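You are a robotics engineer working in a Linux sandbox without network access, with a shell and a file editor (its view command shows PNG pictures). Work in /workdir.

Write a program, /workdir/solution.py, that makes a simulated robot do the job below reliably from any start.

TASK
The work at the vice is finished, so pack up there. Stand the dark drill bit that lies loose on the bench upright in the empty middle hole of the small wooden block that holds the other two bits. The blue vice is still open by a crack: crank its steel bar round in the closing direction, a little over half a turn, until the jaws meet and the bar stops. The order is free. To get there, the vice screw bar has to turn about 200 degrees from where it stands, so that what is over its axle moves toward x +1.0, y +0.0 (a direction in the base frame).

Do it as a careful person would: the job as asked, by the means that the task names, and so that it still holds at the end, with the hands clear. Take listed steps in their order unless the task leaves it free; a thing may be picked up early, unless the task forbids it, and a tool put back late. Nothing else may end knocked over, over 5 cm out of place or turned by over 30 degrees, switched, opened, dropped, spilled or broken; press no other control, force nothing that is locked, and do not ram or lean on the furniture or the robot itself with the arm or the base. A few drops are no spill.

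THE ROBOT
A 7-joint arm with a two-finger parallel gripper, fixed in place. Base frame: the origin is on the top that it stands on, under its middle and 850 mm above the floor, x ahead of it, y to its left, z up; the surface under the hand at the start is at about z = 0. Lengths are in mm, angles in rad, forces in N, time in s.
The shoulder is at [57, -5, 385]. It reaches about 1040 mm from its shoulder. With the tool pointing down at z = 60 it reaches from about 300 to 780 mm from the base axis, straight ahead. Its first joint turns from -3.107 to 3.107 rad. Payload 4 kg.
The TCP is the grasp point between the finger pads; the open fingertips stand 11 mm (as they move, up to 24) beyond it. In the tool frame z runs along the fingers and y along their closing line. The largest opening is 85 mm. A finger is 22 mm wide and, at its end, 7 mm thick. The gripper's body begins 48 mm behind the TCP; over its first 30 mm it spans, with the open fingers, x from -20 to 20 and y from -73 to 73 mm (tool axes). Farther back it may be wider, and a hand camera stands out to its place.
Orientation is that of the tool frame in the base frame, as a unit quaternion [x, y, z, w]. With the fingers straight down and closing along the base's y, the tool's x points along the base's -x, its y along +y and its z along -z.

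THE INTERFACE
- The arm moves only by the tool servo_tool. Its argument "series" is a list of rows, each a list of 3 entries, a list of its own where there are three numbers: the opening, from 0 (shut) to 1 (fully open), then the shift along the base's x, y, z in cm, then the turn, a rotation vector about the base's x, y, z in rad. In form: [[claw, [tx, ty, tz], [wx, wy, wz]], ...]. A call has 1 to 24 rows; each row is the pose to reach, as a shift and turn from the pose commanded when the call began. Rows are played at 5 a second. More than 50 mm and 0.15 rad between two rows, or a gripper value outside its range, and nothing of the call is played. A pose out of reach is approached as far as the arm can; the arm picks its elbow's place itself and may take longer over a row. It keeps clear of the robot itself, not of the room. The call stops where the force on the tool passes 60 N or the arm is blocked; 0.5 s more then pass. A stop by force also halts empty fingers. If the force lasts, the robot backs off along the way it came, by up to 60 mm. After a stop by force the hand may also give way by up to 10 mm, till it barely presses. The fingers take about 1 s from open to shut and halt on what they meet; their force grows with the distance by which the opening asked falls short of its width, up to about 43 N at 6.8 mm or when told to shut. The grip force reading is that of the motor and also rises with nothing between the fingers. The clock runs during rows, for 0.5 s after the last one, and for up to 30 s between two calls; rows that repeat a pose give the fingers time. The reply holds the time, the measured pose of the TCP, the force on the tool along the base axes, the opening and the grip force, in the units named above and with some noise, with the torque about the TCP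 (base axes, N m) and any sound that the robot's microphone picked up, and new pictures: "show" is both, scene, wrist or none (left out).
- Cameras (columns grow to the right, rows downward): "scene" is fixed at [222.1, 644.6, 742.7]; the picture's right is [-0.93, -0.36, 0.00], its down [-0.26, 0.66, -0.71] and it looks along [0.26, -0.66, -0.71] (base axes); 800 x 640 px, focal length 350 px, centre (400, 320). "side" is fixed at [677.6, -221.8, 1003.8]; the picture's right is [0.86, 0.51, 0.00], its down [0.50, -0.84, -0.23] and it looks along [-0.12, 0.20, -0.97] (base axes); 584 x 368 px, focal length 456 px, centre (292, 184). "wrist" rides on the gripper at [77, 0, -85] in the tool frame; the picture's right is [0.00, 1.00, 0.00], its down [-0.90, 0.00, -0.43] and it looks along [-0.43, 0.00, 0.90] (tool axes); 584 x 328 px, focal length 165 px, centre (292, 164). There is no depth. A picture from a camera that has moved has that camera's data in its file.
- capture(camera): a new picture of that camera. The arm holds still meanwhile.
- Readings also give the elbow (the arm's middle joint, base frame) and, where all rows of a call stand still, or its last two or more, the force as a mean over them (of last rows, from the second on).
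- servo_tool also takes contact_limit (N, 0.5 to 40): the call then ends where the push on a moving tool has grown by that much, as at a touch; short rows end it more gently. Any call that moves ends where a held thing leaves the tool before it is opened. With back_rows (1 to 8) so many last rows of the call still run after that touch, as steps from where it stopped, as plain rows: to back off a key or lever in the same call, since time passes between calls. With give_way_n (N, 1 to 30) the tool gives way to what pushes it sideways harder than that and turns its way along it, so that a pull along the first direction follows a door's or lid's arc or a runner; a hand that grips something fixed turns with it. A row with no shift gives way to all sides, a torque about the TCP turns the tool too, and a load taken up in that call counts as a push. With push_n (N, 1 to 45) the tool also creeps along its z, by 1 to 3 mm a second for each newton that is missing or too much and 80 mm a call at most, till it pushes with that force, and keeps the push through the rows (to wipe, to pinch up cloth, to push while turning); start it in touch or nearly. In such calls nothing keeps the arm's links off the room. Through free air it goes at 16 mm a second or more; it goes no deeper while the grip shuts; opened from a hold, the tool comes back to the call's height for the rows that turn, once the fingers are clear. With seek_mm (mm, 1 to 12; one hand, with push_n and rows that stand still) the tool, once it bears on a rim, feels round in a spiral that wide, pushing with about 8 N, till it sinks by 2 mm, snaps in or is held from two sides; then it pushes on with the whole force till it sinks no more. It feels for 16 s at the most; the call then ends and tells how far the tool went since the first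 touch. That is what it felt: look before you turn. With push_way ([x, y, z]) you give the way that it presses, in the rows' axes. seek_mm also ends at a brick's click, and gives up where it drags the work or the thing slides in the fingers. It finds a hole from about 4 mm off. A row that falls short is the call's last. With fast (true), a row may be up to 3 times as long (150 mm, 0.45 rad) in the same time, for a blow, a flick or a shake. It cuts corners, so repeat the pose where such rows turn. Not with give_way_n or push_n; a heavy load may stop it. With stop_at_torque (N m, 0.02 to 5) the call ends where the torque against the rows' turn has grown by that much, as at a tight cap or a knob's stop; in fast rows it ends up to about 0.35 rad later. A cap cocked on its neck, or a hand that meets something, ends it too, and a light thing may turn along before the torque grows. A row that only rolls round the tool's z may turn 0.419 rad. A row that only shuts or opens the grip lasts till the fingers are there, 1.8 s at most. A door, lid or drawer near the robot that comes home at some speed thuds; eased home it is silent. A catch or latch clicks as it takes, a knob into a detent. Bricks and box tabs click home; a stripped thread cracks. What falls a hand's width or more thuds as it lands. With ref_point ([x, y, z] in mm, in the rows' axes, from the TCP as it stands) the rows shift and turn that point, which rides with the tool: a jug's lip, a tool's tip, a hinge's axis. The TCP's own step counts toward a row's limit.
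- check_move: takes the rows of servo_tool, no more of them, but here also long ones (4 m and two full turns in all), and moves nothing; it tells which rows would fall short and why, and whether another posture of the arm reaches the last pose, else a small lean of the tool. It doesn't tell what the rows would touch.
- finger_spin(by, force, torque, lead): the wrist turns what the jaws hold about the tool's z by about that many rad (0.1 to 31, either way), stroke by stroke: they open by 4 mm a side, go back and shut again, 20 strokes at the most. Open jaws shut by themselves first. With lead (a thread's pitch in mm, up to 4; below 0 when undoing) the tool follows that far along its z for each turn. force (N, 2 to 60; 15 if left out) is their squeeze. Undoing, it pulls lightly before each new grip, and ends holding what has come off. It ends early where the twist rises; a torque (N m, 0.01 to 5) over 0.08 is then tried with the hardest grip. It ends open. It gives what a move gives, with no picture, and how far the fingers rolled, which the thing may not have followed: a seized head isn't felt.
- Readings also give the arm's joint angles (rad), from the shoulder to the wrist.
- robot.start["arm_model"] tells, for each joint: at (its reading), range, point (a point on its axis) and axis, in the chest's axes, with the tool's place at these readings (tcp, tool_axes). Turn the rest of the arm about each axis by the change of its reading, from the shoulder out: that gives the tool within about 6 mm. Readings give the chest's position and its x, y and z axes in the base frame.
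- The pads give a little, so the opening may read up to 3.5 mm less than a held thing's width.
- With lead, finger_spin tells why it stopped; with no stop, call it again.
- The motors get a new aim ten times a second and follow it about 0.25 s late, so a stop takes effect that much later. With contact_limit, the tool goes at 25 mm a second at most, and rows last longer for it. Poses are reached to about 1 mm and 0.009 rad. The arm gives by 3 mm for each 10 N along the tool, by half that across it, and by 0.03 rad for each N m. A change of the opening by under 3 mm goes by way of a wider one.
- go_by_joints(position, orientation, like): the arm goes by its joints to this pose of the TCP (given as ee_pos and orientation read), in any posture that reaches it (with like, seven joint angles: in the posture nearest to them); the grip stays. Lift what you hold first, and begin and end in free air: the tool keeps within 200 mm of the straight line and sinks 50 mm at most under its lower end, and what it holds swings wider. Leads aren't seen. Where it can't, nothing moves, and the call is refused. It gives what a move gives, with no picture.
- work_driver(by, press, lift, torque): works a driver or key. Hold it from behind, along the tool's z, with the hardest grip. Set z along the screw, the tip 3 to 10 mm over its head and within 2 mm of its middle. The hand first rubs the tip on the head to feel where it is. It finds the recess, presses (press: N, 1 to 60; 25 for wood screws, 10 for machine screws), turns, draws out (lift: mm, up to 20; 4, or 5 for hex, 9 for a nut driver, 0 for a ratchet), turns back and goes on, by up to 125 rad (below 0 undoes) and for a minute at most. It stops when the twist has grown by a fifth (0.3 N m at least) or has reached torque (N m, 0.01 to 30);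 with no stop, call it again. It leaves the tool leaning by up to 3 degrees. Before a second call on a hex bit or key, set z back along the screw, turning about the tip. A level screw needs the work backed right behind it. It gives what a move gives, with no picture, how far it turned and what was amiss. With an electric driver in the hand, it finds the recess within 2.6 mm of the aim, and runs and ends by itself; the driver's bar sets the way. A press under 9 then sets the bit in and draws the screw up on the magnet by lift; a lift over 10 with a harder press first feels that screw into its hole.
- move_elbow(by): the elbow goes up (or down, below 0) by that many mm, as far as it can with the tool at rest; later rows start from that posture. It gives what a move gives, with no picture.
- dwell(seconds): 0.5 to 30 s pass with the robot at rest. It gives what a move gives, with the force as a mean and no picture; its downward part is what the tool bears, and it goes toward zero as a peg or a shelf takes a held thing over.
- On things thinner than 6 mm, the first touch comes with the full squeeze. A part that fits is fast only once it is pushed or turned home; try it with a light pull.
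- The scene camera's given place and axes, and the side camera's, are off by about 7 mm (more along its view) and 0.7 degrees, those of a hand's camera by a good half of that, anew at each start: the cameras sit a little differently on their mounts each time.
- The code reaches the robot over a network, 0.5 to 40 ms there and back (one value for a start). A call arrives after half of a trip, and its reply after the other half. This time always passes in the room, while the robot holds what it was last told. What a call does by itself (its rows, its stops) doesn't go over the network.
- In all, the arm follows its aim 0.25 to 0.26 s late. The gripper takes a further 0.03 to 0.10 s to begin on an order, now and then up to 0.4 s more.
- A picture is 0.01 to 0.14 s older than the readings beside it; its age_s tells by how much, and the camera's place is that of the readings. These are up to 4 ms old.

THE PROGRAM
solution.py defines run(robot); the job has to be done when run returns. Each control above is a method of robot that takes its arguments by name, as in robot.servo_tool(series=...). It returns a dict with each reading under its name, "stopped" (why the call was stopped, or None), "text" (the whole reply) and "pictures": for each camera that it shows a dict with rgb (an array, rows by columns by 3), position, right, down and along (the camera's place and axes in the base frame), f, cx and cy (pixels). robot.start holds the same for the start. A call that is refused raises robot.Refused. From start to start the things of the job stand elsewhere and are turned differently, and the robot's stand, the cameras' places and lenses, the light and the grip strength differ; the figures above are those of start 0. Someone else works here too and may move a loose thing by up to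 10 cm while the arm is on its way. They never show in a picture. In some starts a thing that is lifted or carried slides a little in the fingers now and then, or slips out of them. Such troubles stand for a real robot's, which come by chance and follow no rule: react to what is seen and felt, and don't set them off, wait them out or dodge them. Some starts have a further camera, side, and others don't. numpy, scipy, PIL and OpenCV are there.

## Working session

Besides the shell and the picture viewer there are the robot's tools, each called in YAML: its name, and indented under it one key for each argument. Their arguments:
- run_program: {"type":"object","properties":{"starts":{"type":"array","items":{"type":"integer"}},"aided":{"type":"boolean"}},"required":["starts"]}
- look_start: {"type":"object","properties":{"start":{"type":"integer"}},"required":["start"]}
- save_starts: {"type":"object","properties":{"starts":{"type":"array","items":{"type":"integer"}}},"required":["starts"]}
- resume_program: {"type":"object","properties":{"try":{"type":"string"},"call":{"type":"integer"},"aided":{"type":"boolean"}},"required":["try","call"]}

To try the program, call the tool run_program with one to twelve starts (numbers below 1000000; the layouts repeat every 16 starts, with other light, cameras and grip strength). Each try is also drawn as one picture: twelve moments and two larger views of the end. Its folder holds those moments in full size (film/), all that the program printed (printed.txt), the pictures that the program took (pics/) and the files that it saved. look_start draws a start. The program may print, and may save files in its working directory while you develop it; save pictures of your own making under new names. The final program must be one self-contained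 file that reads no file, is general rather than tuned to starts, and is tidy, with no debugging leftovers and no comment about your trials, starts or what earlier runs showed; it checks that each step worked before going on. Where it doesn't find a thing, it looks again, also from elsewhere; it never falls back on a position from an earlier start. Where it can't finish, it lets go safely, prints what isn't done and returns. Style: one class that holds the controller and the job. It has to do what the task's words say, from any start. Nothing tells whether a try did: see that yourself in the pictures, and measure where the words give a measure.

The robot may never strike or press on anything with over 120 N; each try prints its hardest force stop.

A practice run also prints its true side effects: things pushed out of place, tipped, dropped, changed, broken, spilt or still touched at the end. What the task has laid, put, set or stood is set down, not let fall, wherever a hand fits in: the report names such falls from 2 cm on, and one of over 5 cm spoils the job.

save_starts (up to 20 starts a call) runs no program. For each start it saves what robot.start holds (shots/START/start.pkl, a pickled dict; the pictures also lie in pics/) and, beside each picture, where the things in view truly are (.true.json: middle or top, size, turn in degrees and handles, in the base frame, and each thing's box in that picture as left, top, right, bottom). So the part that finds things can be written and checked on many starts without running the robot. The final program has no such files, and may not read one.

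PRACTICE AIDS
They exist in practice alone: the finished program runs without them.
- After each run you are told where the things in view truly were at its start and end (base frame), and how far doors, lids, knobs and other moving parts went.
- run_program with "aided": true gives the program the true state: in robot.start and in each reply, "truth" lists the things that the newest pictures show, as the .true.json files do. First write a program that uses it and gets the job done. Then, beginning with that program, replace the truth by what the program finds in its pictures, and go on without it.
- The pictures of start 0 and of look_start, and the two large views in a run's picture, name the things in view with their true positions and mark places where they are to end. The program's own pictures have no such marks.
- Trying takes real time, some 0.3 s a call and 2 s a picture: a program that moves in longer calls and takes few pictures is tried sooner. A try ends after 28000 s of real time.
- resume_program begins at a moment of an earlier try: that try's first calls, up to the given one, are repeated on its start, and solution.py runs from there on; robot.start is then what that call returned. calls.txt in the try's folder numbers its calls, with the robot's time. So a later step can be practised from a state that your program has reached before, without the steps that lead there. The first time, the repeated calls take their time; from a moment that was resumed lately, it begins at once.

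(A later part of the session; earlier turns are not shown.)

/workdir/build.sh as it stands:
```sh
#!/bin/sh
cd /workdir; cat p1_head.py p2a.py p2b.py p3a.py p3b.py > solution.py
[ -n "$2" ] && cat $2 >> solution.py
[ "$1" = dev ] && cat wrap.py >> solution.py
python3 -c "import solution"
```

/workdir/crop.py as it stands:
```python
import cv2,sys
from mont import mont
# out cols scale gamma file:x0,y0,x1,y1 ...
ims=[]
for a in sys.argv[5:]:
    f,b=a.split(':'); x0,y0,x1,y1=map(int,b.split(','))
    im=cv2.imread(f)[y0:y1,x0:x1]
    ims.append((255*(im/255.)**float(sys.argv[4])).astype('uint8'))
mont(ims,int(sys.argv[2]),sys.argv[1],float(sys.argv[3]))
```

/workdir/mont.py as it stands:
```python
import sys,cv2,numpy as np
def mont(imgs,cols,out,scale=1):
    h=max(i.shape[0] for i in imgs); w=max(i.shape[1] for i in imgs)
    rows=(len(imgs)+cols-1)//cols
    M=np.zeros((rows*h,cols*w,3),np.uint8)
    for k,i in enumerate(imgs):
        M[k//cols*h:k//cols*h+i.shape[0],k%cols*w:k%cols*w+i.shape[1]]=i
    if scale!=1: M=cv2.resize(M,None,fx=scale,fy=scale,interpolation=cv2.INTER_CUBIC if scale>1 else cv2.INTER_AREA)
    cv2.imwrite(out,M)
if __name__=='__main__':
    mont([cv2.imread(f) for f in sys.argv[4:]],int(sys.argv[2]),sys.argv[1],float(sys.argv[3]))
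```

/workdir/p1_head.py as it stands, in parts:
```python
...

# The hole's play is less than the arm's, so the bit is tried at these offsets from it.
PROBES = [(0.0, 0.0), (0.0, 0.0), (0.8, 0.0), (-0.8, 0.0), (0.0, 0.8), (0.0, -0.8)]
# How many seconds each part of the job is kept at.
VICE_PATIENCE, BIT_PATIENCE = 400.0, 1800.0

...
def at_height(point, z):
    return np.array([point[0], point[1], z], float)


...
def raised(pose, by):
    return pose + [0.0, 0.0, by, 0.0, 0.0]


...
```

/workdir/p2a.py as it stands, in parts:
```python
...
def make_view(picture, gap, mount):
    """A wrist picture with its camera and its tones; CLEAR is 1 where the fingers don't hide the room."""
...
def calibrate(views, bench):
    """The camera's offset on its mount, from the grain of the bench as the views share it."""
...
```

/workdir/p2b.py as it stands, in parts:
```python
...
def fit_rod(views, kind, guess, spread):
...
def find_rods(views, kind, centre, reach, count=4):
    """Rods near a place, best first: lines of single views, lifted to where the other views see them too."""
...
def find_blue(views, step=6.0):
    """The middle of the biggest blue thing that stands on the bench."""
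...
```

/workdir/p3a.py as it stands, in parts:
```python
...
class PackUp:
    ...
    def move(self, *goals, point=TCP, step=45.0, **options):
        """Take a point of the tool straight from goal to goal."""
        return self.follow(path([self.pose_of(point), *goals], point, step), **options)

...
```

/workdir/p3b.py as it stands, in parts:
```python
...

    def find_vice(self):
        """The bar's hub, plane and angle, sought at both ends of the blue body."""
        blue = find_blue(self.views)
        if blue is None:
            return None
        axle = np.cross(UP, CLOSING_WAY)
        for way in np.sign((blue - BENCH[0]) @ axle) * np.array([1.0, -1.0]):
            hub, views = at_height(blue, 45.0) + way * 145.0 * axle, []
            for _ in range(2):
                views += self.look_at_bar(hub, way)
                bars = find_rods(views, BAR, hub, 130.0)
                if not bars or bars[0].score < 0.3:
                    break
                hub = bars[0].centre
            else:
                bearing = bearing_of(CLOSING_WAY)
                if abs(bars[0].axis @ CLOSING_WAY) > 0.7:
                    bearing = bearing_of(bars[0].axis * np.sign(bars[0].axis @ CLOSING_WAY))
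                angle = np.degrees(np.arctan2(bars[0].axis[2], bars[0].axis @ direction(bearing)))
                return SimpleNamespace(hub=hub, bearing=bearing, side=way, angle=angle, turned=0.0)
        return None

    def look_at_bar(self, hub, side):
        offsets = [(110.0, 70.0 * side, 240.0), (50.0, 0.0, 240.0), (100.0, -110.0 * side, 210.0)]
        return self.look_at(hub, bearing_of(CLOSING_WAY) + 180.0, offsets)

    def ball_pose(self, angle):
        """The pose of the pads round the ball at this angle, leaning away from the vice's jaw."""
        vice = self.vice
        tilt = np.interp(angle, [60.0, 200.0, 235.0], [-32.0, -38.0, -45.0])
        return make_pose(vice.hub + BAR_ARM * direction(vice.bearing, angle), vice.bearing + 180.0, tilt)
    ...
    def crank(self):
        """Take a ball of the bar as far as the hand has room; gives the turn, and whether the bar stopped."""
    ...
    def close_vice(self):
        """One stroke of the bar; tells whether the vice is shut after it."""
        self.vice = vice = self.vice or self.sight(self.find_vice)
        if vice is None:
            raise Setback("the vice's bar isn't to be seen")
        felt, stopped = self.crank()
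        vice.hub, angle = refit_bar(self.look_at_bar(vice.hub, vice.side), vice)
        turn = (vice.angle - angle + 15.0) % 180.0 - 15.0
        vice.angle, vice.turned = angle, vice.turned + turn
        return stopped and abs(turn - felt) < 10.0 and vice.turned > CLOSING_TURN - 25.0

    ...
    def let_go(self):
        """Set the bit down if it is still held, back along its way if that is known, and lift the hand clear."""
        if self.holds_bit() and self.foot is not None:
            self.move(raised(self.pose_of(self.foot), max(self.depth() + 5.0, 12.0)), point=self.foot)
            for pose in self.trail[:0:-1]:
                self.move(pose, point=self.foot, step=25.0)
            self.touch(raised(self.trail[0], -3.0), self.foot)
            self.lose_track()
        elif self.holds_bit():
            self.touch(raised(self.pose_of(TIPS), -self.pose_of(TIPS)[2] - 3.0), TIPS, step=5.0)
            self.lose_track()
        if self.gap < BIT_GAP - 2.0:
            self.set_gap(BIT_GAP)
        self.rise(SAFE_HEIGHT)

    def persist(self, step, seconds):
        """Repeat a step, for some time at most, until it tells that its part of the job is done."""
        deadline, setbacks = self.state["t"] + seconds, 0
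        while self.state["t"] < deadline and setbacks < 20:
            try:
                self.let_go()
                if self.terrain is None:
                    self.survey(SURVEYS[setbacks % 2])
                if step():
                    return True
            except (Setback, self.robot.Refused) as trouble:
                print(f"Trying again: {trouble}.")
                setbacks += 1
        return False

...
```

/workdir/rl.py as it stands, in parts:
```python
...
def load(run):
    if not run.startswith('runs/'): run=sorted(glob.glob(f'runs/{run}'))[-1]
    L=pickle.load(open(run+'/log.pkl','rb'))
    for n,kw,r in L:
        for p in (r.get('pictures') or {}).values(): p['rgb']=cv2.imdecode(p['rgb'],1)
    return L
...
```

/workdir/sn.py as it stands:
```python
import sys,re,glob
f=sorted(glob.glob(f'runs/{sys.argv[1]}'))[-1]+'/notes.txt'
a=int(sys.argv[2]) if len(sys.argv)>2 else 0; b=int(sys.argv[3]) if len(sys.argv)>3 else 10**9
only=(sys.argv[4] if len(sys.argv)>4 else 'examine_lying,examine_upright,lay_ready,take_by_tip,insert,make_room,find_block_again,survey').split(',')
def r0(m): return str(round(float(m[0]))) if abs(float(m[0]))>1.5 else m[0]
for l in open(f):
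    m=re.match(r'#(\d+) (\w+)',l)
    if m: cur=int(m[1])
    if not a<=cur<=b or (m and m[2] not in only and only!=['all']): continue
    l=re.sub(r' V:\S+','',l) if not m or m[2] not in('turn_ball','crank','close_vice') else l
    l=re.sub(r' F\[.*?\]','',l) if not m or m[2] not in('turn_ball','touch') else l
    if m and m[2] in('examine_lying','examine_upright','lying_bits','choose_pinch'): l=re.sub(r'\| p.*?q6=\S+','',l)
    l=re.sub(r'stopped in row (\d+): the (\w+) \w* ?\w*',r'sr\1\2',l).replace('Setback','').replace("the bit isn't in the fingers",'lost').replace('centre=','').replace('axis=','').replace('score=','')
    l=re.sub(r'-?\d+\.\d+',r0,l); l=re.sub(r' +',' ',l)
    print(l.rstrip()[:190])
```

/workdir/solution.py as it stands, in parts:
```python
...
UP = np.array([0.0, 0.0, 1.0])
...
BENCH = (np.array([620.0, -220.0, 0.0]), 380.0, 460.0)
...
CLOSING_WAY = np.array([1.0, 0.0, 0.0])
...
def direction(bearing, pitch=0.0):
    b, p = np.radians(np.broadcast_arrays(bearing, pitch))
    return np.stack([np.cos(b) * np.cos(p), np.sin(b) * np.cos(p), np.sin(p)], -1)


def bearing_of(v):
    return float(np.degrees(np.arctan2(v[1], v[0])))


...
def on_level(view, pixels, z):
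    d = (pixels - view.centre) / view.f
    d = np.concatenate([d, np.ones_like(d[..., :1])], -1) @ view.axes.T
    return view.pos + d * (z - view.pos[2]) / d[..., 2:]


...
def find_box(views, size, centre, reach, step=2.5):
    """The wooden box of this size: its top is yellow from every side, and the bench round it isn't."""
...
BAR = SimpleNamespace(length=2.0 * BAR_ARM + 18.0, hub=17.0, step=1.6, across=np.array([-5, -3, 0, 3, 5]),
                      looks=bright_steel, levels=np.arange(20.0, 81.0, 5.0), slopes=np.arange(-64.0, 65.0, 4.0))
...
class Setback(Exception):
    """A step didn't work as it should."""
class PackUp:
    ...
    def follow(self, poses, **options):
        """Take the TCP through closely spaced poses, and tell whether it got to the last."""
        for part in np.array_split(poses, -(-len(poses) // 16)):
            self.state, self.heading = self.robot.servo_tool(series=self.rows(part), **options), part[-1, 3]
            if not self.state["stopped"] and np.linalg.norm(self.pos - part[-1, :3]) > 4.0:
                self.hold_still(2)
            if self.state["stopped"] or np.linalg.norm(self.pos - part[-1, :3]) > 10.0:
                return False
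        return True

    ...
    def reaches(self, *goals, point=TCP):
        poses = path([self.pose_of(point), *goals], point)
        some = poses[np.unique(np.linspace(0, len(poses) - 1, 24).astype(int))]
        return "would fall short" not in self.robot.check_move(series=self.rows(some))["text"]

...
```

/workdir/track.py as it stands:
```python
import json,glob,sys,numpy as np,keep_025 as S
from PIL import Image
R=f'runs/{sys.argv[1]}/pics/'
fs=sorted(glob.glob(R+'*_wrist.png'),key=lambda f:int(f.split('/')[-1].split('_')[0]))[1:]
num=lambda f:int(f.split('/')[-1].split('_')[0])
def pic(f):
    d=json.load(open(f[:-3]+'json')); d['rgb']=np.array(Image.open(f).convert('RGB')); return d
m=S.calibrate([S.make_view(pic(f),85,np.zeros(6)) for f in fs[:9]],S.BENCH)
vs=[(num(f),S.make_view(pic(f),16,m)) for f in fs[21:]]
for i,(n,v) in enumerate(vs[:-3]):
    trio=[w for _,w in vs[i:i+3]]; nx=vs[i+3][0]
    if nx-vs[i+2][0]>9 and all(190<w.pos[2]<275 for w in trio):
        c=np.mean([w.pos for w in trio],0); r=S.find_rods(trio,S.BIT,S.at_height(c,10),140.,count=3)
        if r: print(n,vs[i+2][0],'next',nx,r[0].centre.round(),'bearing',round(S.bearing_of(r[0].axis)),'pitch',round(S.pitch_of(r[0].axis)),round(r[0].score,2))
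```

```bash
cd /workdir && for s in 98 101; do echo == $s; python3 track.py 029_start$s; done
```

```text
== 98
166 174 next 192 [652. -31.   0.] bearing 91 pitch 2 0.82
210 219 next 235 [543. -99.  34.] bearing 95 pitch -1 0.82
271 280 next 300 [486. -64.   1.] bearing 39 pitch 1 0.84
318 326 next 341 [ 452. -110.   38.] bearing 95 pitch 2 0.79
376 385 next 404 [509. -54.   5.] bearing 163 pitch -4 0.84
422 430 next 447 [ 543. -103.   33.] bearing 94 pitch 0 0.82
481 489 next 506 [475. -55.   1.] bearing 61 pitch 1 0.83
540 548 next 565 [472. -53.   1.] bearing 61 pitch 4 0.84
599 607 next 624 [471. -56.  -1.] bearing 61 pitch -2 0.84
641 649 next 664 [ 453. -112.   33.] bearing 95 pitch -1 0.84
698 707 next 723 [ 420. -220.    2.] bearing 151 pitch 5 0.73
741 750 next 769 [ 419. -219.    1.] bearing 150 pitch 0 0.79
786 794 next 813 [ 458. -176.   36.] bearing 95 pitch 0 0.81
847 855 next 870 [ 449. -205.   28.] bearing 92 pitch 34 0.75
904 912 next 926 [ 446. -214.   23.] bearing 82 pitch 29 0.78
960 968 next 984 [ 494. -228.    2.] bearing 64 pitch -1 0.82
1002 1010 next 1028 [ 458. -177.   34.] bearing 95 pitch 1 0.84
== 101
166 174 next 192 [651. -31.   1.] bearing 91 pitch 1 0.83
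210 218 next 235 [ 542. -101.   35.] bearing 95 pitch -4 0.8
270 278 next 299 [552. -80.  30.] bearing 100 pitch -38 0.8
316 325 next 346 [ 542. -106.   36.] bearing 95 pitch -2 0.79
381 389 next 406 [ 559. -295.   -2.] bearing 99 pitch -1 0.85
437 445 next 466 [ 464. -312.    4.] bearing 103 pitch 2 0.84
484 492 next 509 [ 451. -110.   35.] bearing 94 pitch -2 0.78
543 551 next 567 [ 450. -108.   35.] bearing 94 pitch 0 0.78
601 609 next 625 [444. -75.  21.] bearing 97 pitch -30 0.81
661 669 next 688 [456. -75.  21.] bearing 98 pitch -30 0.8
705 714 next 741 [ 452. -113.   38.] bearing 94 pitch -8 0.81
774 782 next 798 [ 553. -309.    3.] bearing 109 pitch 4 0.84
832 840 next 858 [ 551. -307.    3.] bearing 111 pitch 3 0.84
892 900 next 915 [ 533. -215.    3.] bearing 6 pitch 0 0.81
949 957 next 979 [ 535. -213.    2.] bearing 5 pitch 0 0.84
996 1004 next 1021 [ 542. -105.   35.] bearing 95 pitch -2 0.8
```

```bash
cd /workdir && cat > tv93.py <<'E'
import glob,json,sys,numpy as np,keep_029 as S
from PIL import Image
num=lambda f:int(f.split('/')[-1].split('_')[0])
def pic(f):
    d=json.load(open(f[:-3]+'json')); d['rgb']=np.array(Image.open(f).convert('RGB')); return d
R='runs/029_start93'
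fs=sorted(glob.glob(R+'/pics/*_wrist.png'),key=num)[1:]
F={num(f):f for f in fs}
sv=[S.make_view(pic(f),85,np.zeros(6)) for f in fs[:9]]
m=S.calibrate(sv,S.BENCH); hub=S.at_height(S.find_blue(sv),45)+[0,145,0]
for ns in ((30,37,41),(89,95,99),(144,150,154),(173,179,183),(173,179,183,187,193,198)):
    vs=[S.make_view(pic(F[n]),85,m) for n in ns]
    bars=S.find_rods(vs,S.BAR,hub,130.)
    t=S.fit_rod(vs,S.BAR,np.array([780,200,46,0,20.]),1.0)
    print(ns,[(b.guess.round().tolist(),round(b.score,2)) for b in bars[:2]],'from truth',t.guess.round(),round(t.score,2))
E
python3 tv93.py; P=runs/029_start93/pics; python3 crop.py v/m93.png 3 1.6 0.8 $P/030_wrist.png:130,20,450,260 $P/037_wrist.png:130,20,450,260 $P/041_wrist.png:130,20,450,260
```

```text
(30, 37, 41) [([776.0, 199.0, 45.0, -0.0, 21.0], 0.27), ([823.0, 199.0, 85.0, 179.0, 52.0], 0.19)] from truth [778. 199.  45.  -0.  21.] 0.27
(89, 95, 99) [([782.0, 199.0, 47.0, -180.0, -20.0], 0.27), ([870.0, 200.0, 82.0, 1.0, 21.0], 0.16)] from truth [781. 199.  48.  -0.  19.] 0.27
(144, 150, 154) [([780.0, 199.0, 43.0, -0.0, 23.0], 0.28), ([871.0, 189.0, 48.0, 147.0, 43.0], 0.15)] from truth [781. 199.  48.  -0.  19.] 0.3
(173, 179, 183) [([782.0, 199.0, 48.0, 0.0, 20.0], 0.33), ([854.0, 199.0, 62.0, 145.0, 43.0], 0.17)] from truth [781. 199.  48.   0.  20.] 0.34
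(173, 179, 183, 187, 193, 198) [([780.0, 199.0, 47.0, 0.0, 20.0], 0.32), ([877.0, 199.0, 76.0, 180.0, -15.0], 0.2)] from truth [781. 199.  47.   0.  19.] 0.33
```

View /workdir/v/m93.png

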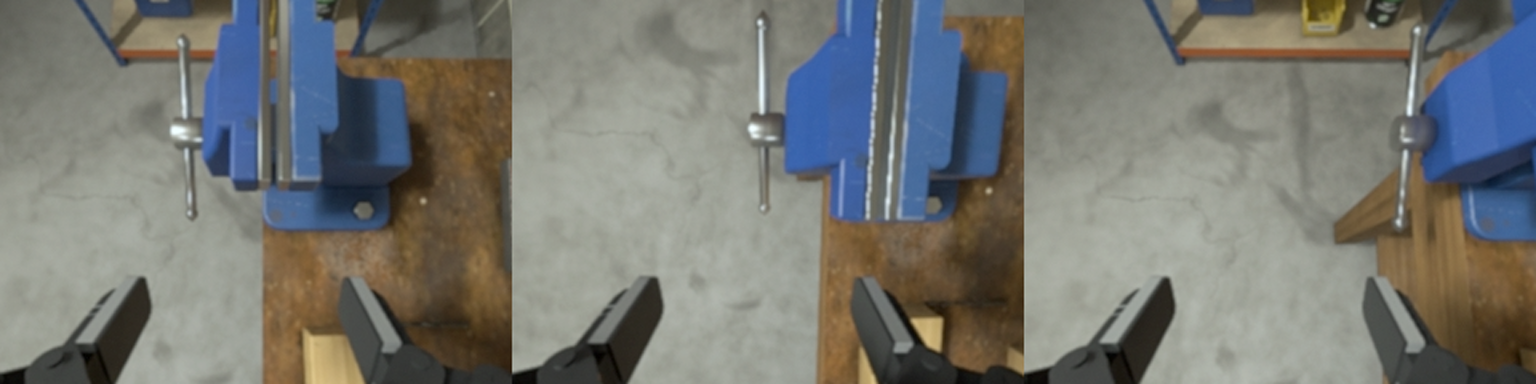

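```bash
cd /workdir && cat > tvall.py <<'E'
import glob,json,sys,numpy as np,keep_029 as S
from PIL import Image
num=lambda f:int(f.split('/')[-1].split('_')[0])
def pic(f):
    d=json.load(open(f[:-3]+'json')); d['rgb']=np.array(Image.open(f).convert('RGB')); return d
out=[]
for R in [r for k in ('021','023','024','025','028','029') for r in sorted(glob.glob(f'runs/{k}_*'))]:
    fs=sorted(glob.glob(R+'/pics/*_wrist.png'),key=num)[1:]
    sv=[S.make_view(pic(f),85,np.zeros(6)) for f in fs[:9]]
    m=S.calibrate(sv,S.BENCH); blue=S.at_height(S.find_blue(sv),45); hub=blue+[0,145,0]
    vs=[S.make_view(pic(f),85,m) for f in fs[9:12]]
    b=S.find_rods(vs,S.BAR,hub,130.)
    ok=abs(b[0].centre[1]-199)<5 and abs(b[0].centre[2]-46)<8 and min(abs(b[0].centre[0]-x) for x in(780,830))<7
    out.append((round(b[0].score,2),round(b[1].score,2),R[14:],ok))
    if R.endswith('t93'):
        F={num(f):f for f in fs}
        for ns in((46,52,56),(104,110,114),(158,164,168)):
            print('wrong end',[round(r.score,2) for r in S.find_rods([S.make_view(pic(F[n]),85,m) for n in ns],S.BAR,blue-[0,145,0],130.)])
out.sort(); print(len(out),'wrong:',[o for o in out if not o[3]]); print([o[:3] for o in out[:14]])
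print('max second',sorted(o[1] for o in out)[-6:],'min ratio',sorted(round(o[0]/o[1],2) for o in out)[:8])
E
timeout 570 python3 tvall.py
```

```text
wrong end [0.21, 0.16, 0.15, 0.13]
wrong end [0.2, 0.16, 0.13, 0.13]
wrong end [0.2, 0.18, 0.15, 0.11]
70 wrong: []
[(0.27, 0.19, '93'), (0.31, 0.21, '56'), (0.31, 0.22, '63'), (0.34, 0.18, '75'), (0.34, 0.21, '58'), (0.35, 0.14, '95'), (0.35, 0.18, '83'), (0.35, 0.2, '50'), (0.35, 0.21, '100'), (0.35, 0.21, '36'), (0.35, 0.22, '69'), (0.36, 0.18, '91'), (0.36, 0.19, '78'), (0.36, 0.2, '101')]
max second [0.25, 0.25, 0.25, 0.26, 0.28, 0.37] min ratio [1.0, 1.39, 1.41, 1.42, 1.44, 1.48, 1.59, 1.61]
```

```bash
cd /workdir && cat > /tmp/edit.py <<'E'
s=open('p3b.py').read()
a=s.index('    def find_vice(self):'); b=s.index('    def look_at_bar(self')
s=s[:a]+'''    def find_vice(self):
        """The bar at one end of the blue body: at the first if it is plain to see there, else at the likelier."""
        blue = find_blue(self.views)
        if blue is None:
            return None
        axle, ends = np.cross(UP, CLOSING_WAY), []
        for side in np.sign((blue - BENCH[0]) @ axle) * np.array([1.0, -1.0]):
            vice = self.examine_bar(at_height(blue, 45.0) + side * 145.0 * axle, side)
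            if vice is not None:
                ends.append(vice)
                if vice.score > 0.3:
                    break
        return max(ends, key=lambda end: end.score, default=None)

    def examine_bar(self, hub, side):
        """The bar's hub, plane and angle, if close views show it near a place."""
        views = []
        for _ in range(2):
            views += self.look_at_bar(hub, side)
            bars = find_rods(views, BAR, hub, 130.0)
            if not bars or bars[0].score < 0.19:
                return None
            bar, hub = bars[0], bars[0].centre
        bearing = bearing_of(CLOSING_WAY)
        if abs(bar.axis @ CLOSING_WAY) > 0.7:
            bearing = bearing_of(bar.axis * np.sign(bar.axis @ CLOSING_WAY))
        angle = np.degrees(np.arctan2(bar.axis[2], bar.axis @ direction(bearing)))
        return SimpleNamespace(hub=hub, bearing=bearing, side=side, angle=angle, turned=0.0, score=bar.score)

'''+s[b:]
old='''        felt, stopped = self.crank()
'''
new='''        felt, stopped = self.crank()
        if felt < 5.0 and not stopped and not vice.turned:
            self.vice = None
            raise Setback("the fingers missed the vice's bar")
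'''
assert old in s; s=s.replace(old,new)
open('p3b.py','w').write(s)
E
python3 /tmp/edit.py && ./build.sh && awk 'length>120{print FILENAME": "FNR}' solution.py
cat > tsoft.py <<'E'
import glob,json,sys,numpy as np,keep_029 as S
from PIL import Image
num=lambda f:int(f.split('/')[-1].split('_')[0])
def pic(f):
    d=json.load(open(f[:-3]+'json')); d['rgb']=np.array(Image.open(f).convert('RGB')); return d
def cands(views,size):
    L=[]; fb=S.fit_box
    def f(*a,**k): b=fb(*a,**k); L.append(b); return b
    S.fit_box=f; S.find_box(views,size,S.BENCH[0],S.BENCH[2]); S.fit_box=fb
    return sorted((round(b.score,2) for b in L),reverse=True)
for R in '029_start93 024_start56 024_start63 025_start75 024_start58 029_start95 028_start83 028_start78 021_start34 028_start80'.split():
    fs=sorted(glob.glob('runs/'+R+'/pics/*_wrist.png'),key=num)[1:]
    sv=[S.make_view(pic(f),85,np.zeros(6)) for f in fs[:9]]; m=S.calibrate(sv,S.BENCH)
    end=[S.make_view(pic(f),16,m) for f in fs[-2:]]
    c=S.at_height(np.mean([S.on_level(v,np.array([292.,135.]),30.) for v in end],0),30.)
    b=S.find_box(end,S.BLOCK,c,160.)
    print(R,'block',cands(sv,S.BLOCK),'offcut',cands(sv,S.OFFCUT),'close block',round(b.score,2),'bit',[round(r.score,2) for r in S.find_rods(sv,S.BIT,S.at_height(S.BENCH[0],10),460.,6)[:2]],flush=True)
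E
python3 tsoft.py; for s in 91 94; do echo $s; ls runs/029_start$s/pics/*_wrist.png | sed 's#.*/##;s/_wrist.png//' | sort -n | tail -n +29 | tr '\n' ' '; done
```

```text
029_start93 block [0.23, 0.08, 0.03] offcut [0.22, 0.08, 0.04] close block 0.28 bit [0.59, 0.37]
024_start56 block [0.25, 0.04, 0.01] offcut [0.24, 0.07, 0.02] close block 0.27 bit [0.77, 0.45]
024_start63 block [0.25, 0.05, 0.01] offcut [0.23, 0.05, 0.04] close block 0.26 bit [0.6, 0.6]
025_start75 block [0.24, 0.07, 0.06] offcut [0.23, 0.03, 0.02] close block 0.24 bit [0.55, 0.41]
024_start58 block [0.25, 0.08, 0.06] offcut [0.26, 0.02, 0.02] close block 0.27 bit [0.65, 0.65]
029_start95 block [0.25, 0.08, 0.05] offcut [0.22, 0.02, 0.01] close block 0.26 bit [0.64, 0.45]
028_start83 block [0.22, 0.08, 0.08] offcut [0.24, 0.09, 0.05] close block 0.24 bit [0.53, 0.53]
028_start78 block [0.25, 0.07, 0.04] offcut [0.23, 0.08, 0.04] close block 0.25 bit [0.53, 0.35]
021_start34 block [0.25, 0.08, 0.05] offcut [0.23, 0.09, 0.01] close block 0.24 bit [0.42, 0.4]
028_start80 block [0.32, 0.1, 0.01] offcut [0.3, 0.08, 0.02] close block 0.34 bit [0.76, 0.42]
91
176 194 198 203 207 212 216 220 235 250 254 258 262 266 271 275 279 284 288 293 308 310 321 325 94
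179 200 206 210 214 219 223 228 244 250 254 258 262 266 271 275 280 284 289 305 320 326 330 334 338 342 346 351 356 360 364 380 382 397 401 
```

```bash
cd /workdir && python3 crop.py v/m9194.png 4 2.0 0.75 runs/029_start91/pics/235_wrist.png:212,60,372,220 runs/029_start91/pics/308_wrist.png:212,60,372,220 runs/029_start94/pics/305_wrist.png:212,60,372,220 runs/029_start94/pics/380_wrist.png:212,60,372,220; python3 -c "
import json
for f in ('91/pics/235','91/pics/308','94/pics/305','94/pics/380'): print(f,json.load(open('runs/029_start'+f+'_wrist.json'))['position'])"
```

```text
91/pics/235 [550.8, -427.7, 157.4]
91/pics/308 [550.1, -429.0, 155.5]
94/pics/305 [552.0, -262.2, 158.4]
94/pics/380 [553.7, -261.6, 155.2]
```

View /workdir/v/m9194.png

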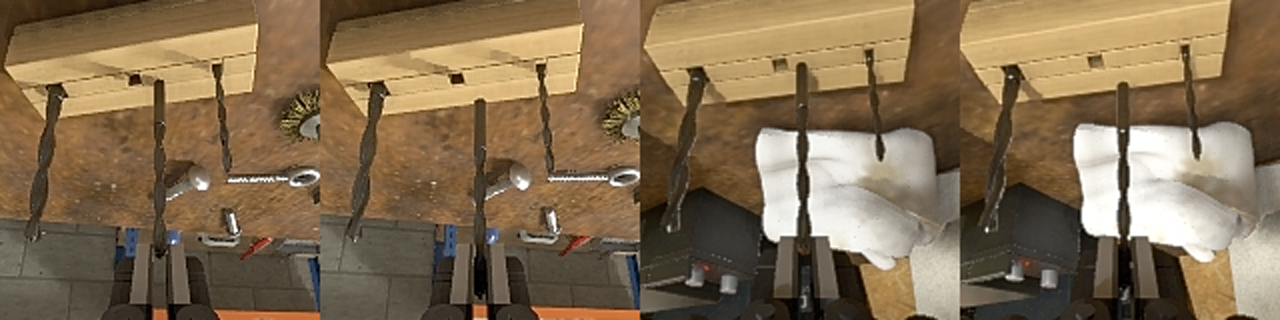

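```bash
cd /workdir && sed -i 's/^VICE_PATIENCE, BIT_PATIENCE = 400.0, 1800.0/VICE_PATIENCE, BIT_PATIENCE = 600.0, 3600.0/' p1_head.py && sed -i 's/setbacks < 20:/setbacks < 40:/' p3b.py && ./build.sh && diff keep_029.py solution.py | grep -c '^[<>]'; grep -n "PATIENCE\|setbacks <" solution.py; awk 'length>120{print FILENAME": "FNR}' solution.py; cp solution.py keep_030.py
```

```text
46
59:VICE_PATIENCE, BIT_PATIENCE = 600.0, 3600.0
1252:        while self.state["t"] < deadline and setbacks < 40:
1265:        shut = self.persist(self.close_vice, VICE_PATIENCE)
1266:        stands = self.persist(self.stand_bit, BIT_PATIENCE)
```

run_program:
  starts: [93]
  aided: false

```text
start 93: the program ran to its end; ended at 605 s after 532 calls; force stops 0; side effects: none; picture: runs/030_start93/film.png
truly, at the start (base frame, mm): medium drill bit middle [601.0, -28.0, 3.0], turned 180.0 degrees; bit block slot top [478.0, -276.0, 7.0], turned -83.0 degrees; vice screw bar middle [780.0, 198.0, 46.0], turned to 200.0 degrees (shut 0.0, open 200.0); timber batten middle [470.0, 50.0, 20.0], turned -178.0 degrees; vice jaw middle [780.0, 123.0, 70.0], slid to 3.3 (shut 0.0, open 80.0)
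truly, at the end (base frame, mm): medium drill bit middle [479.0, -276.0, 55.0], turned 5.0 degrees; bit block slot top [478.0, -277.0, 7.0], turned -83.0 degrees; vice screw bar middle [780.0, 195.0, 46.0], turned to 0.0 degrees (shut 0.0, open 200.0); marked pine block middle [451.0, -153.0, 18.0], turned -179.0 degrees; thick drill bit middle [483.0, -318.0, 61.0], turned -83.0 degrees; drill bit block middle [478.0, -277.0, 15.0], turned -83.0 degrees; cardboard box lid middle [215.0, -248.0, 76.0], turned -175.0 degrees; timber batten middle [470.0, 50.0, 20.0], turned -178.0 degrees; wire wheel middle [650.0, -280.0, 25.0], turned 180.0 degrees; rusty steel plate middle [710.0, -160.0, 6.0], turned 175.0 degrees; eye bolt middle [735.0, -265.0, 4.0], turned -75.0 degrees; coach bolt middle [770.0, -350.0, 12.0], turned -20.0 degrees; white rag middle [436.0, -551.0, 22.0], its own corners [[548.0, -547.0, 3.0], [453.0, -629.0, 4.0], [314.0, -619.0, 3.0], [401.0, -438.0, 3.0]], 31% lying open; sealed battery middle [197.0, -492.0, 48.0], turned -179.0 degrees
truly, parts that move: vice screw bar turns from 0 (shut) to 200 (open) degrees: 200 at the start, -0 to 200 on the way, 0 at the end; vice jaw slides from 0 (shut) to 80 (open) mm: 3.3 at the start, -0 to 3.3 on the way, 0 at the end; drill chuck turns from 0 (shut) to 360 (open) degrees: 0 at the start, 0 to 0 on the way, 0 at the end
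Trying again: the bit isn't in the fingers.
Trying again: the bit isn't in the fingers.
Trying again: the block's top wasn't felt.
Trying again: the bit isn't in the fingers.
The vice is shut.
The bit stands in its hole.
```

```bash
cd /workdir; head -3 runs/029_start91/calls.txt; sed -n 186,228p runs/029_start91/calls.txt | tr '\n' ';' | sed 's/servo_tool/sv/g;s/check_move/ck/g'; echo; for n in 220 235 250; do python3 -c "
import json;d=json.load(open('runs/029_start91/pics/${n}_wrist.json'));print($n,{k:v for k,v in d.items() if k in('t','time','position')})"; done; ls runs/030_start93/pics/*_wrist.png | sed 's#.*/##;s/_wrist.png//' | sort -n | tail -n +33 | tr '\n' ' '
```

```text
1 1.0 s servo_tool
2 1.7 s servo_tool
3 6.1 s go_by_joints
186 217.0 s sv;187 217.8 s sv;188 217.8 s ck;189 217.9 s ck;190 219.4 s sv;191 220.1 s sv;192 220.9 s ck;193 221.0 s ck;194 223.7 s sv;195 226.0 s sv;196 227.4 s sv;197 228.1 s sv;198 231.4 s sv;199 231.4 s ck;200 234.7 s sv;201 237.8 s sv;202 240.6 s sv;203 242.4 s sv;204 243.2 s sv;205 244.0 s sv;206 244.9 s sv;207 248.2 s sv;208 251.7 s sv;209 254.8 s sv;210 256.9 s sv;211 258.1 s sv;212 259.5 s sv;213 260.5 s sv;214 260.5 s ck;215 260.5 s ck;216 263.6 s sv;217 264.4 s sv;218 264.4 s ck;219 264.4 s ck;220 266.0 s sv;221 266.7 s sv;222 266.9 s ck;223 266.9 s ck;224 269.3 s sv;225 270.0 s sv;226 270.1 s ck;227 270.1 s ck;228 272.4 s sv;
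220 {'position': [596.9, -130.5, 247.2]}
235 {'position': [550.8, -427.7, 157.4]}
250 {'position': [591.4, -416.0, 283.4]}
215 219 223 228 232 237 241 246 264 269 275 279 284 288 293 311 316 321 326 330 334 338 342 347 352 356 373 375 390 396 401 405 409 413 417 422 427 431 435 452 457 462 467 472 476 480 496 501 505 509 513 517 521 526 531 535 539 556 558 573 579 
```

```bash
cd /workdir && cat > solution.py <<'E'
import numpy as np
def run(robot):
    print(np.round(robot.start["ee_pos"]), robot.start["wrist_force"], robot.start["stopped"] if "stopped" in robot.start else "")
    for cam in ("scene", "wrist"):
        r = robot.capture(camera=cam)
        print([(t["name"], t["centre"], t["yaw"], t.get("tilt")) for t in r.get("truth", []) if t["name"] in ("marked pine block", "medium drill bit")])
E
```

```text
(no output)
```

resume_program:
  try: "029_start91"
  call: 205
  aided: true

```text
start 91: the program ran to its end; ended at 244 s after 2 calls; force stops 0; side effects: bit is still touched; picture: runs/031_start91/film.png
truly, at the start (base frame, mm): medium drill bit middle [651.0, -28.0, 3.0], turned 180.0 degrees; bit block slot top [670.0, -414.0, 7.0], turned -67.0 degrees; vice screw bar middle [830.0, 198.0, 46.0], turned to 200.0 degrees (shut 0.0, open 200.0); sealed battery middle [247.0, -492.0, 48.0], turned -179.0 degrees; white rag middle [486.0, -551.0, 22.0], its own corners [[598.0, -547.0, 3.0], [503.0, -629.0, 4.0], [364.0, -619.0, 3.0], [451.0, -438.0, 3.0]], 31% lying open; cardboard box lid middle [265.0, -248.0, 76.0], turned -175.0 degrees; mower battery middle [217.0, -625.0, 79.0], turned -179.0 degrees; thin drill bit middle [653.0, -376.0, 49.0], turned -67.0 degrees; thick drill bit middle [686.0, -453.0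, 61.0], turned -67.0 degrees; drill bit block middle [670.0, -414.0, 15.0], turned -67.0 degrees; polystyrene block middle [552.0, -704.0, 67.0], turned -157.0 degrees; marked pine block middle [500.0, -140.0, 18.0], turned -176.0 degrees; battery carry handle middle [269.0, -786.0, 149.0], turned to -0.0 degrees (shut 0.0, open 95.0); drill chuck middle [90.0, -254.0, 36.0], turned to 0.0 degrees (shut 0.0, open 360.0); cream charger mains cord middle [48.0, -546.0, 39.0]; deep-cycle battery middle [209.0, -758.0, 76.0], turned -179.0 degrees
truly, at the end (base frame, mm): medium drill bit middle [668.0, -401.0, 89.0], turned 125.0 degrees; bit block slot top [670.0, -414.0, 7.0], turned -67.0 degrees; vice screw bar middle [830.0, 195.0, 46.0], turned to -0.0 degrees (shut 0.0, open 200.0); thin drill bit middle [653.0, -376.0, 49.0], turned -67.0 degrees; thick drill bit middle [686.0, -453.0, 61.0], turned -67.0 degrees; drill bit block middle [670.0, -414.0, 15.0], turned -67.0 degrees; wire wheel middle [700.0, -280.0, 25.0], turned 180.0 degrees; coach bolt middle [820.0, -350.0, 12.0], turned -20.0 degrees; eye bolt middle [785.0, -265.0, 4.0], turned -75.0 degrees; white rag middle [486.0, -551.0, 22.0], its own corners [[598.0, -547.0, 3.0], [503.0, -629.0, 4.0], [364.0, -619.0, 3.0], [451.0, -438.0, 3.0]], 31% lying open; rusty steel plate middle [760.0, -160.0, 6.0], turned 175.0 degrees; bolt middle [890.0, -260.0, 9.0], turned -152.0 degrees; polystyrene block middle [552.0, -704.0, 67.0], turned -157.0 degrees; marked pine block middle [500.0, -140.0, 18.0], turned -176.0 degrees; cardboard box lid middle [265.0, -248.0, 76.0], turned -175.0 degrees; sealed battery middle [247.0, -492.0, 48.0], turned -179.0 degrees
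truly, parts that move: vice screw bar turns from 0 (shut) to 200 (open) degrees: 200 at the start, -0 to 200 on the way, -0 at the end; battery carry handle turns from 0 (shut) to 95 (open) degrees: -0 at the start, -0 to -0 on the way, -0 at the end; drill chuck turns from 0 (shut) to 360 (open) degrees: 0 at the start, 0 to 0 on the way, 0 at the end; vice jaw slides from 0 (shut) to 80 (open) mm: 3.3 at the start, 0 to 3.3 on the way, -0 at the end
[ 660. -402.  152.] [0.4, 0.4, 1.3] None
[('medium drill bit', [668.0, -401.0, 88.0], 125.0, 1), ('marked pine block', [500.0, -140.0, 18.0], -176.0, 0)]
[('medium drill bit', [668.0, -401.0, 89.0], 125.0, 1), ('marked pine block', [500.0, -140.0, 18.0], -176.0, 0)]
```

resume_program:
  try: "029_start91"
  call: 209
  aided: true

```text
start 91: the program ran to its end; ended at 255 s after 2 calls; force stops 0; side effects: bit is still touched; picture: runs/032_start91/film.png
truly, at the start (base frame, mm): medium drill bit middle [651.0, -28.0, 3.0], turned 180.0 degrees; bit block slot top [670.0, -414.0, 7.0], turned -67.0 degrees; vice screw bar middle [830.0, 198.0, 46.0], turned to 200.0 degrees (shut 0.0, open 200.0); sealed battery middle [247.0, -492.0, 48.0], turned -179.0 degrees; white rag middle [486.0, -551.0, 22.0], its own corners [[598.0, -547.0, 3.0], [503.0, -629.0, 4.0], [364.0, -619.0, 3.0], [451.0, -438.0, 3.0]], 31% lying open; cardboard box lid middle [265.0, -248.0, 76.0], turned -175.0 degrees; mower battery middle [217.0, -625.0, 79.0], turned -179.0 degrees; thin drill bit middle [653.0, -376.0, 49.0], turned -67.0 degrees; thick drill bit middle [686.0, -453.0, 61.0], turned -67.0 degrees; drill bit block middle [670.0, -414.0, 15.0], turned -67.0 degrees; polystyrene block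 middle [552.0, -704.0, 67.0], turned -157.0 degrees; marked pine block middle [500.0, -140.0, 18.0], turned -176.0 degrees; battery carry handle middle [269.0, -786.0, 149.0], turned to -0.0 degrees (shut 0.0, open 95.0); drill chuck middle [90.0, -254.0, 36.0], turned to 0.0 degrees (shut 0.0, open 360.0); cream charger mains cord middle [48.0, -546.0, 39.0]; deep-cycle battery middle [209.0, -758.0, 76.0], turned -179.0 degrees
truly, at the end (base frame, mm): medium drill bit middle [544.0, -118.0, 53.0], turned -173.0 degrees; bit block slot top [670.0, -414.0, 7.0], turned -67.0 degrees; vice screw bar middle [830.0, 195.0, 46.0], turned to -0.0 degrees (shut 0.0, open 200.0); marked pine block middle [500.0, -147.0, 18.0], turned -178.0 degrees; timber batten middle [520.0, 50.0, 20.0], turned -178.0 degrees; rusty steel plate middle [760.0, -160.0, 6.0], turned 175.0 degrees; wire wheel middle [700.0, -280.0, 25.0], turned 180.0 degrees; eye bolt middle [785.0, -265.0, 4.0], turned -75.0 degrees; cardboard box lid middle [265.0, -248.0, 76.0], turned -175.0 degrees; thin drill bit middle [653.0, -376.0, 49.0], turned -67.0 degrees; vice jaw middle [830.0, 120.0, 70.0], slid to -0.0 (shut 0.0, open 80.0); drill bit block middle [670.0, -414.0, 15.0], turned -67.0 degrees; coach bolt middle [820.0, -350.0, 12.0], turned -20.0 degrees; bolt middle [890.0, -260.0, 9.0], turned -152.0 degrees; thick drill bit middle [686.0, -453.0, 61.0], turned -67.0 degrees
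truly, parts that move: vice screw bar turns from 0 (shut) to 200 (open) degrees: 200 at the start, -0 to 200 on the way, -0 at the end; battery carry handle turns from 0 (shut) to 95 (open) degrees: -0 at the start, -0 to -0 on the way, -0 at the end; drill chuck turns from 0 (shut) to 360 (open) degrees: 0 at the start, 0 to 0 on the way, 0 at the end; vice jaw slides from 0 (shut) to 80 (open) mm: -0 at the start, -0 to -0 on the way, -0 at the end
[540. -57.  66.] [0.9, 0.1, 2.2] None
[('medium drill bit', [545.0, -118.0, 54.0], -173.0, 83), ('marked pine block', [500.0, -147.0, 18.0], -178.0, 0)]
[('medium drill bit', [544.0, -118.0, 53.0], -173.0, 83), ('marked pine block', [500.0, -147.0, 18.0], -178.0, 0)]
```

```bash
cd /workdir && ./build.sh && cmp solution.py keep_030.py && echo restored
```

```text
restored
```

```bash
cd /workdir; P=runs/030_start93/pics; python3 crop.py v/m93b.png 4 2.0 0.75 $P/373_wrist.png:212,60,372,220 $P/375_wrist.png:212,60,372,220 $P/556_wrist.png:212,60,372,220 $P/558_wrist.png:212,60,372,220; python3 -c "
import json
for f in (373,375,556,558): print(f,json.load(open('$P/%d_wrist.json'%f))['position'])"
```

```text
373 [580.3, -211.7, 148.7]
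375 [581.2, -211.6, 124.9]
556 [580.3, -210.2, 148.8]
558 [580.9, -211.9, 131.3]
```

View /workdir/v/m93b.png

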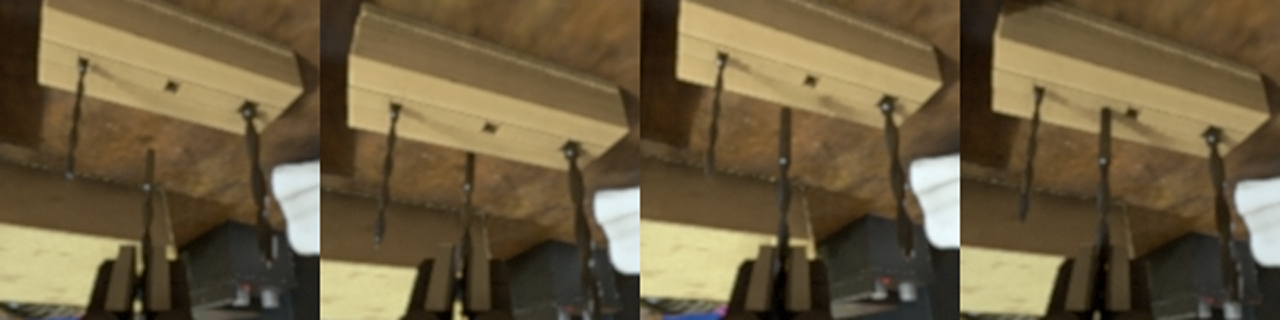

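```bash
cd /workdir && cat > /tmp/edit.py <<'E'
s=open('p3b.py').read()
old="                self.move(pose, point=self.foot, step=25.0)\n"
assert s.count(old)==1
s=s.replace(old,"                self.move(raised(pose, SLIDE_ROOM), point=self.foot, step=25.0)\n")
open('p3b.py','w').write(s)
s=open('p1_head.py').read()
old="# The hole's play is less"
s=s.replace(old,"# A bit that is taken back may have slid or swung in the fingers, so it goes this much higher.\nSLIDE_ROOM = 25.0\n\n"+old)
open('p1_head.py','w').write(s)
E
python3 /tmp/edit.py; cat > xback.py <<'E'

PackUp.close_vice = lambda self: True
_bring = PackUp.bring_to_block
_count = [0]
def _bring2(self):
    r = _bring(self)
    _count[0] += 1
    if _count[0] == 1: raise Setback('forced put-back')
    return r
PackUp.bring_to_block = _bring2
E
./build.sh dev xback.py
```

```text
(no output)
```

resume_program:
  try: "029_start91"
  call: 191
  aided: true

```text
start 91: the program ran to its end; ended at 527 s after 266 calls; force stops 0; side effects: none; picture: runs/033_start91/film.png
truly, at the start (base frame, mm): medium drill bit middle [651.0, -28.0, 3.0], turned 180.0 degrees; bit block slot top [670.0, -414.0, 7.0], turned -67.0 degrees; vice screw bar middle [830.0, 198.0, 46.0], turned to 200.0 degrees (shut 0.0, open 200.0); sealed battery middle [247.0, -492.0, 48.0], turned -179.0 degrees; white rag middle [486.0, -551.0, 22.0], its own corners [[598.0, -547.0, 3.0], [503.0, -629.0, 4.0], [364.0, -619.0, 3.0], [451.0, -438.0, 3.0]], 31% lying open; cardboard box lid middle [265.0, -248.0, 76.0], turned -175.0 degrees; mower battery middle [217.0, -625.0, 79.0], turned -179.0 degrees; thin drill bit middle [653.0, -376.0, 49.0], turned -67.0 degrees; thick drill bit middle [686.0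, -453.0, 61.0], turned -67.0 degrees; drill bit block middle [670.0, -414.0, 15.0], turned -67.0 degrees; polystyrene block middle [552.0, -704.0, 67.0], turned -157.0 degrees; marked pine block middle [500.0, -140.0, 18.0], turned -176.0 degrees; battery carry handle middle [269.0, -786.0, 149.0], turned to -0.0 degrees (shut 0.0, open 95.0); drill chuck middle [90.0, -254.0, 36.0], turned to 0.0 degrees (shut 0.0, open 360.0); cream charger mains cord middle [48.0, -546.0, 39.0]; deep-cycle battery middle [209.0, -758.0, 76.0], turned -179.0 degrees
truly, at the end (base frame, mm): medium drill bit middle [670.0, -414.0, 55.0], turned 125.0 degrees; bit block slot top [670.0, -414.0, 7.0], turned -67.0 degrees; vice screw bar middle [830.0, 195.0, 46.0], turned to -0.0 degrees (shut 0.0, open 200.0); thick drill bit middle [687.0, -453.0, 61.0], turned -67.0 degrees; wire wheel middle [700.0, -280.0, 25.0], turned 180.0 degrees; drill bit block middle [670.0, -414.0, 15.0], turned -67.0 degrees; eye bolt middle [785.0, -265.0, 4.0], turned -75.0 degrees; coach bolt middle [820.0, -350.0, 12.0], turned -20.0 degrees; rusty steel plate middle [760.0, -160.0, 6.0], turned 175.0 degrees; marked pine block middle [500.0, -140.0, 18.0], turned -176.0 degrees; bolt middle [890.0, -260.0, 9.0], turned -152.0 degrees; white rag middle [486.0, -551.0, 22.0], its own corners [[598.0, -547.0, 3.0], [503.0, -629.0, 4.0], [364.0, -619.0, 3.0], [451.0, -438.0, 3.0]], 31% lying open; cardboard box lid middle [265.0, -248.0, 76.0], turned -175.0 degrees; polystyrene block middle [552.0, -704.0, 67.0], turned -157.0 degrees; timber batten middle [520.0, 50.0, 20.0], turned -178.0 degrees
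truly, parts that move: vice screw bar turns from 0 (shut) to 200 (open) degrees: 200 at the start, -0 to 200 on the way, -0 at the end; battery carry handle turns from 0 (shut) to 95 (open) degrees: -0 at the start, -0 to -0 on the way, -0 at the end; drill chuck turns from 0 (shut) to 360 (open) degrees: 0 at the start, 0 to 0 on the way, 0 at the end; vice jaw slides from 0 (shut) to 80 (open) mm: 3.3 at the start, 0 to 3.3 on the way, -0 at the end
Trying again: the bit block or the held bit isn't where it should be.
Trying again: forced put-back.
The vice is shut.
The bit stands in its hole.
```

```bash
cd /workdir && python3 sn.py '033_start91' 0 400 examine_lying,lay_ready,take_by_tip,insert,let_go | cut -c1-150; ./build.sh && awk 'length>120{print FILENAME": "FNR}' solution.py; cp solution.py keep_034.py; diff keep_030.py keep_034.py
```

```text
#1 let_go None | p(591,-54,200,94,0.48) g68 q6=0.9 T:[542, -100, 38] -176 90
#22 let_go None | p(587,-420,218,230,-15) g85 q6=1.4 T:[542, -100, 38] -176 90
#53 examine_lying {(542,-100,37) (-0.05,1.00,0.00) 0.83} T:[542, -100, 38] -176 90
#58 take_by_tip None | p(540,-58,44,93,-50) g6 q6=0.7 T:[542, -100, 38] -177 91
#66 insert !("the bit block or the held bit isn't where it should be") | p(659,-403,142,13,40) g6 q6=0.6 T:[663, -401, 77] 128 3
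#75 let_go None | p(540,-60,201,93,-50) g16 q6=1.0 T:[543, -123, 38] -178 90
#121 examine_lying {(544,-124,37) (-0.03,1.00,0.00) 0.84} T:[543, -123, 38] -178 90
#132 lay_ready None | p(541,-88,89,94,0.32) g16 q6=0.6 T:[542, -101, 38] -176 90
#133 let_go None | p(541,-87,200,94,0.25) g16 q6=0.9 T:[542, -101, 38] -176 90
#163 examine_lying {(542,-102,37) (-0.04,1.00,0.00) 0.84} T:[542, -101, 38] -176 90
#170 take_by_tip None | p(540,-60,45,93,-50) g6 q6=0.9 T:[542, -101, 38] -177 91
#178 insert !('forced put-back') | p(659,-403,133,13,39) g6 q6=0.5 T:[666, -402, 92] 125 1
#188 let_go None | p(541,-62,200,93,-50) g16 q6=1.1 T:[543, -103, 38] -177 90
#234 examine_lying {(542,-103,38) (-0.04,1.00,0.00) 0.84} T:[543, -103, 38] -177 90
#240 take_by_tip None | p(540,-61,46,92,-50) g6 q6=1.1 T:[542, -103, 38] -178 91
#256 insert None | p(627,-424,146,13,40) g16 q6=0.6 T:[670, -414, 55] 125 0
#266 let_go None | p(638,-316,200,138,-18) g16 q6=0.8 T:[670, -414, 55] 125 0
54a55,57
> # A bit that is taken back may have slid or swung in the fingers, so it goes this much higher.
> SLIDE_ROOM = 25.0
> 
1239c1242
<                 self.move(pose, point=self.foot, step=25.0)
---
>                 self.move(raised(pose, SLIDE_ROOM), point=self.foot, step=25.0)
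```

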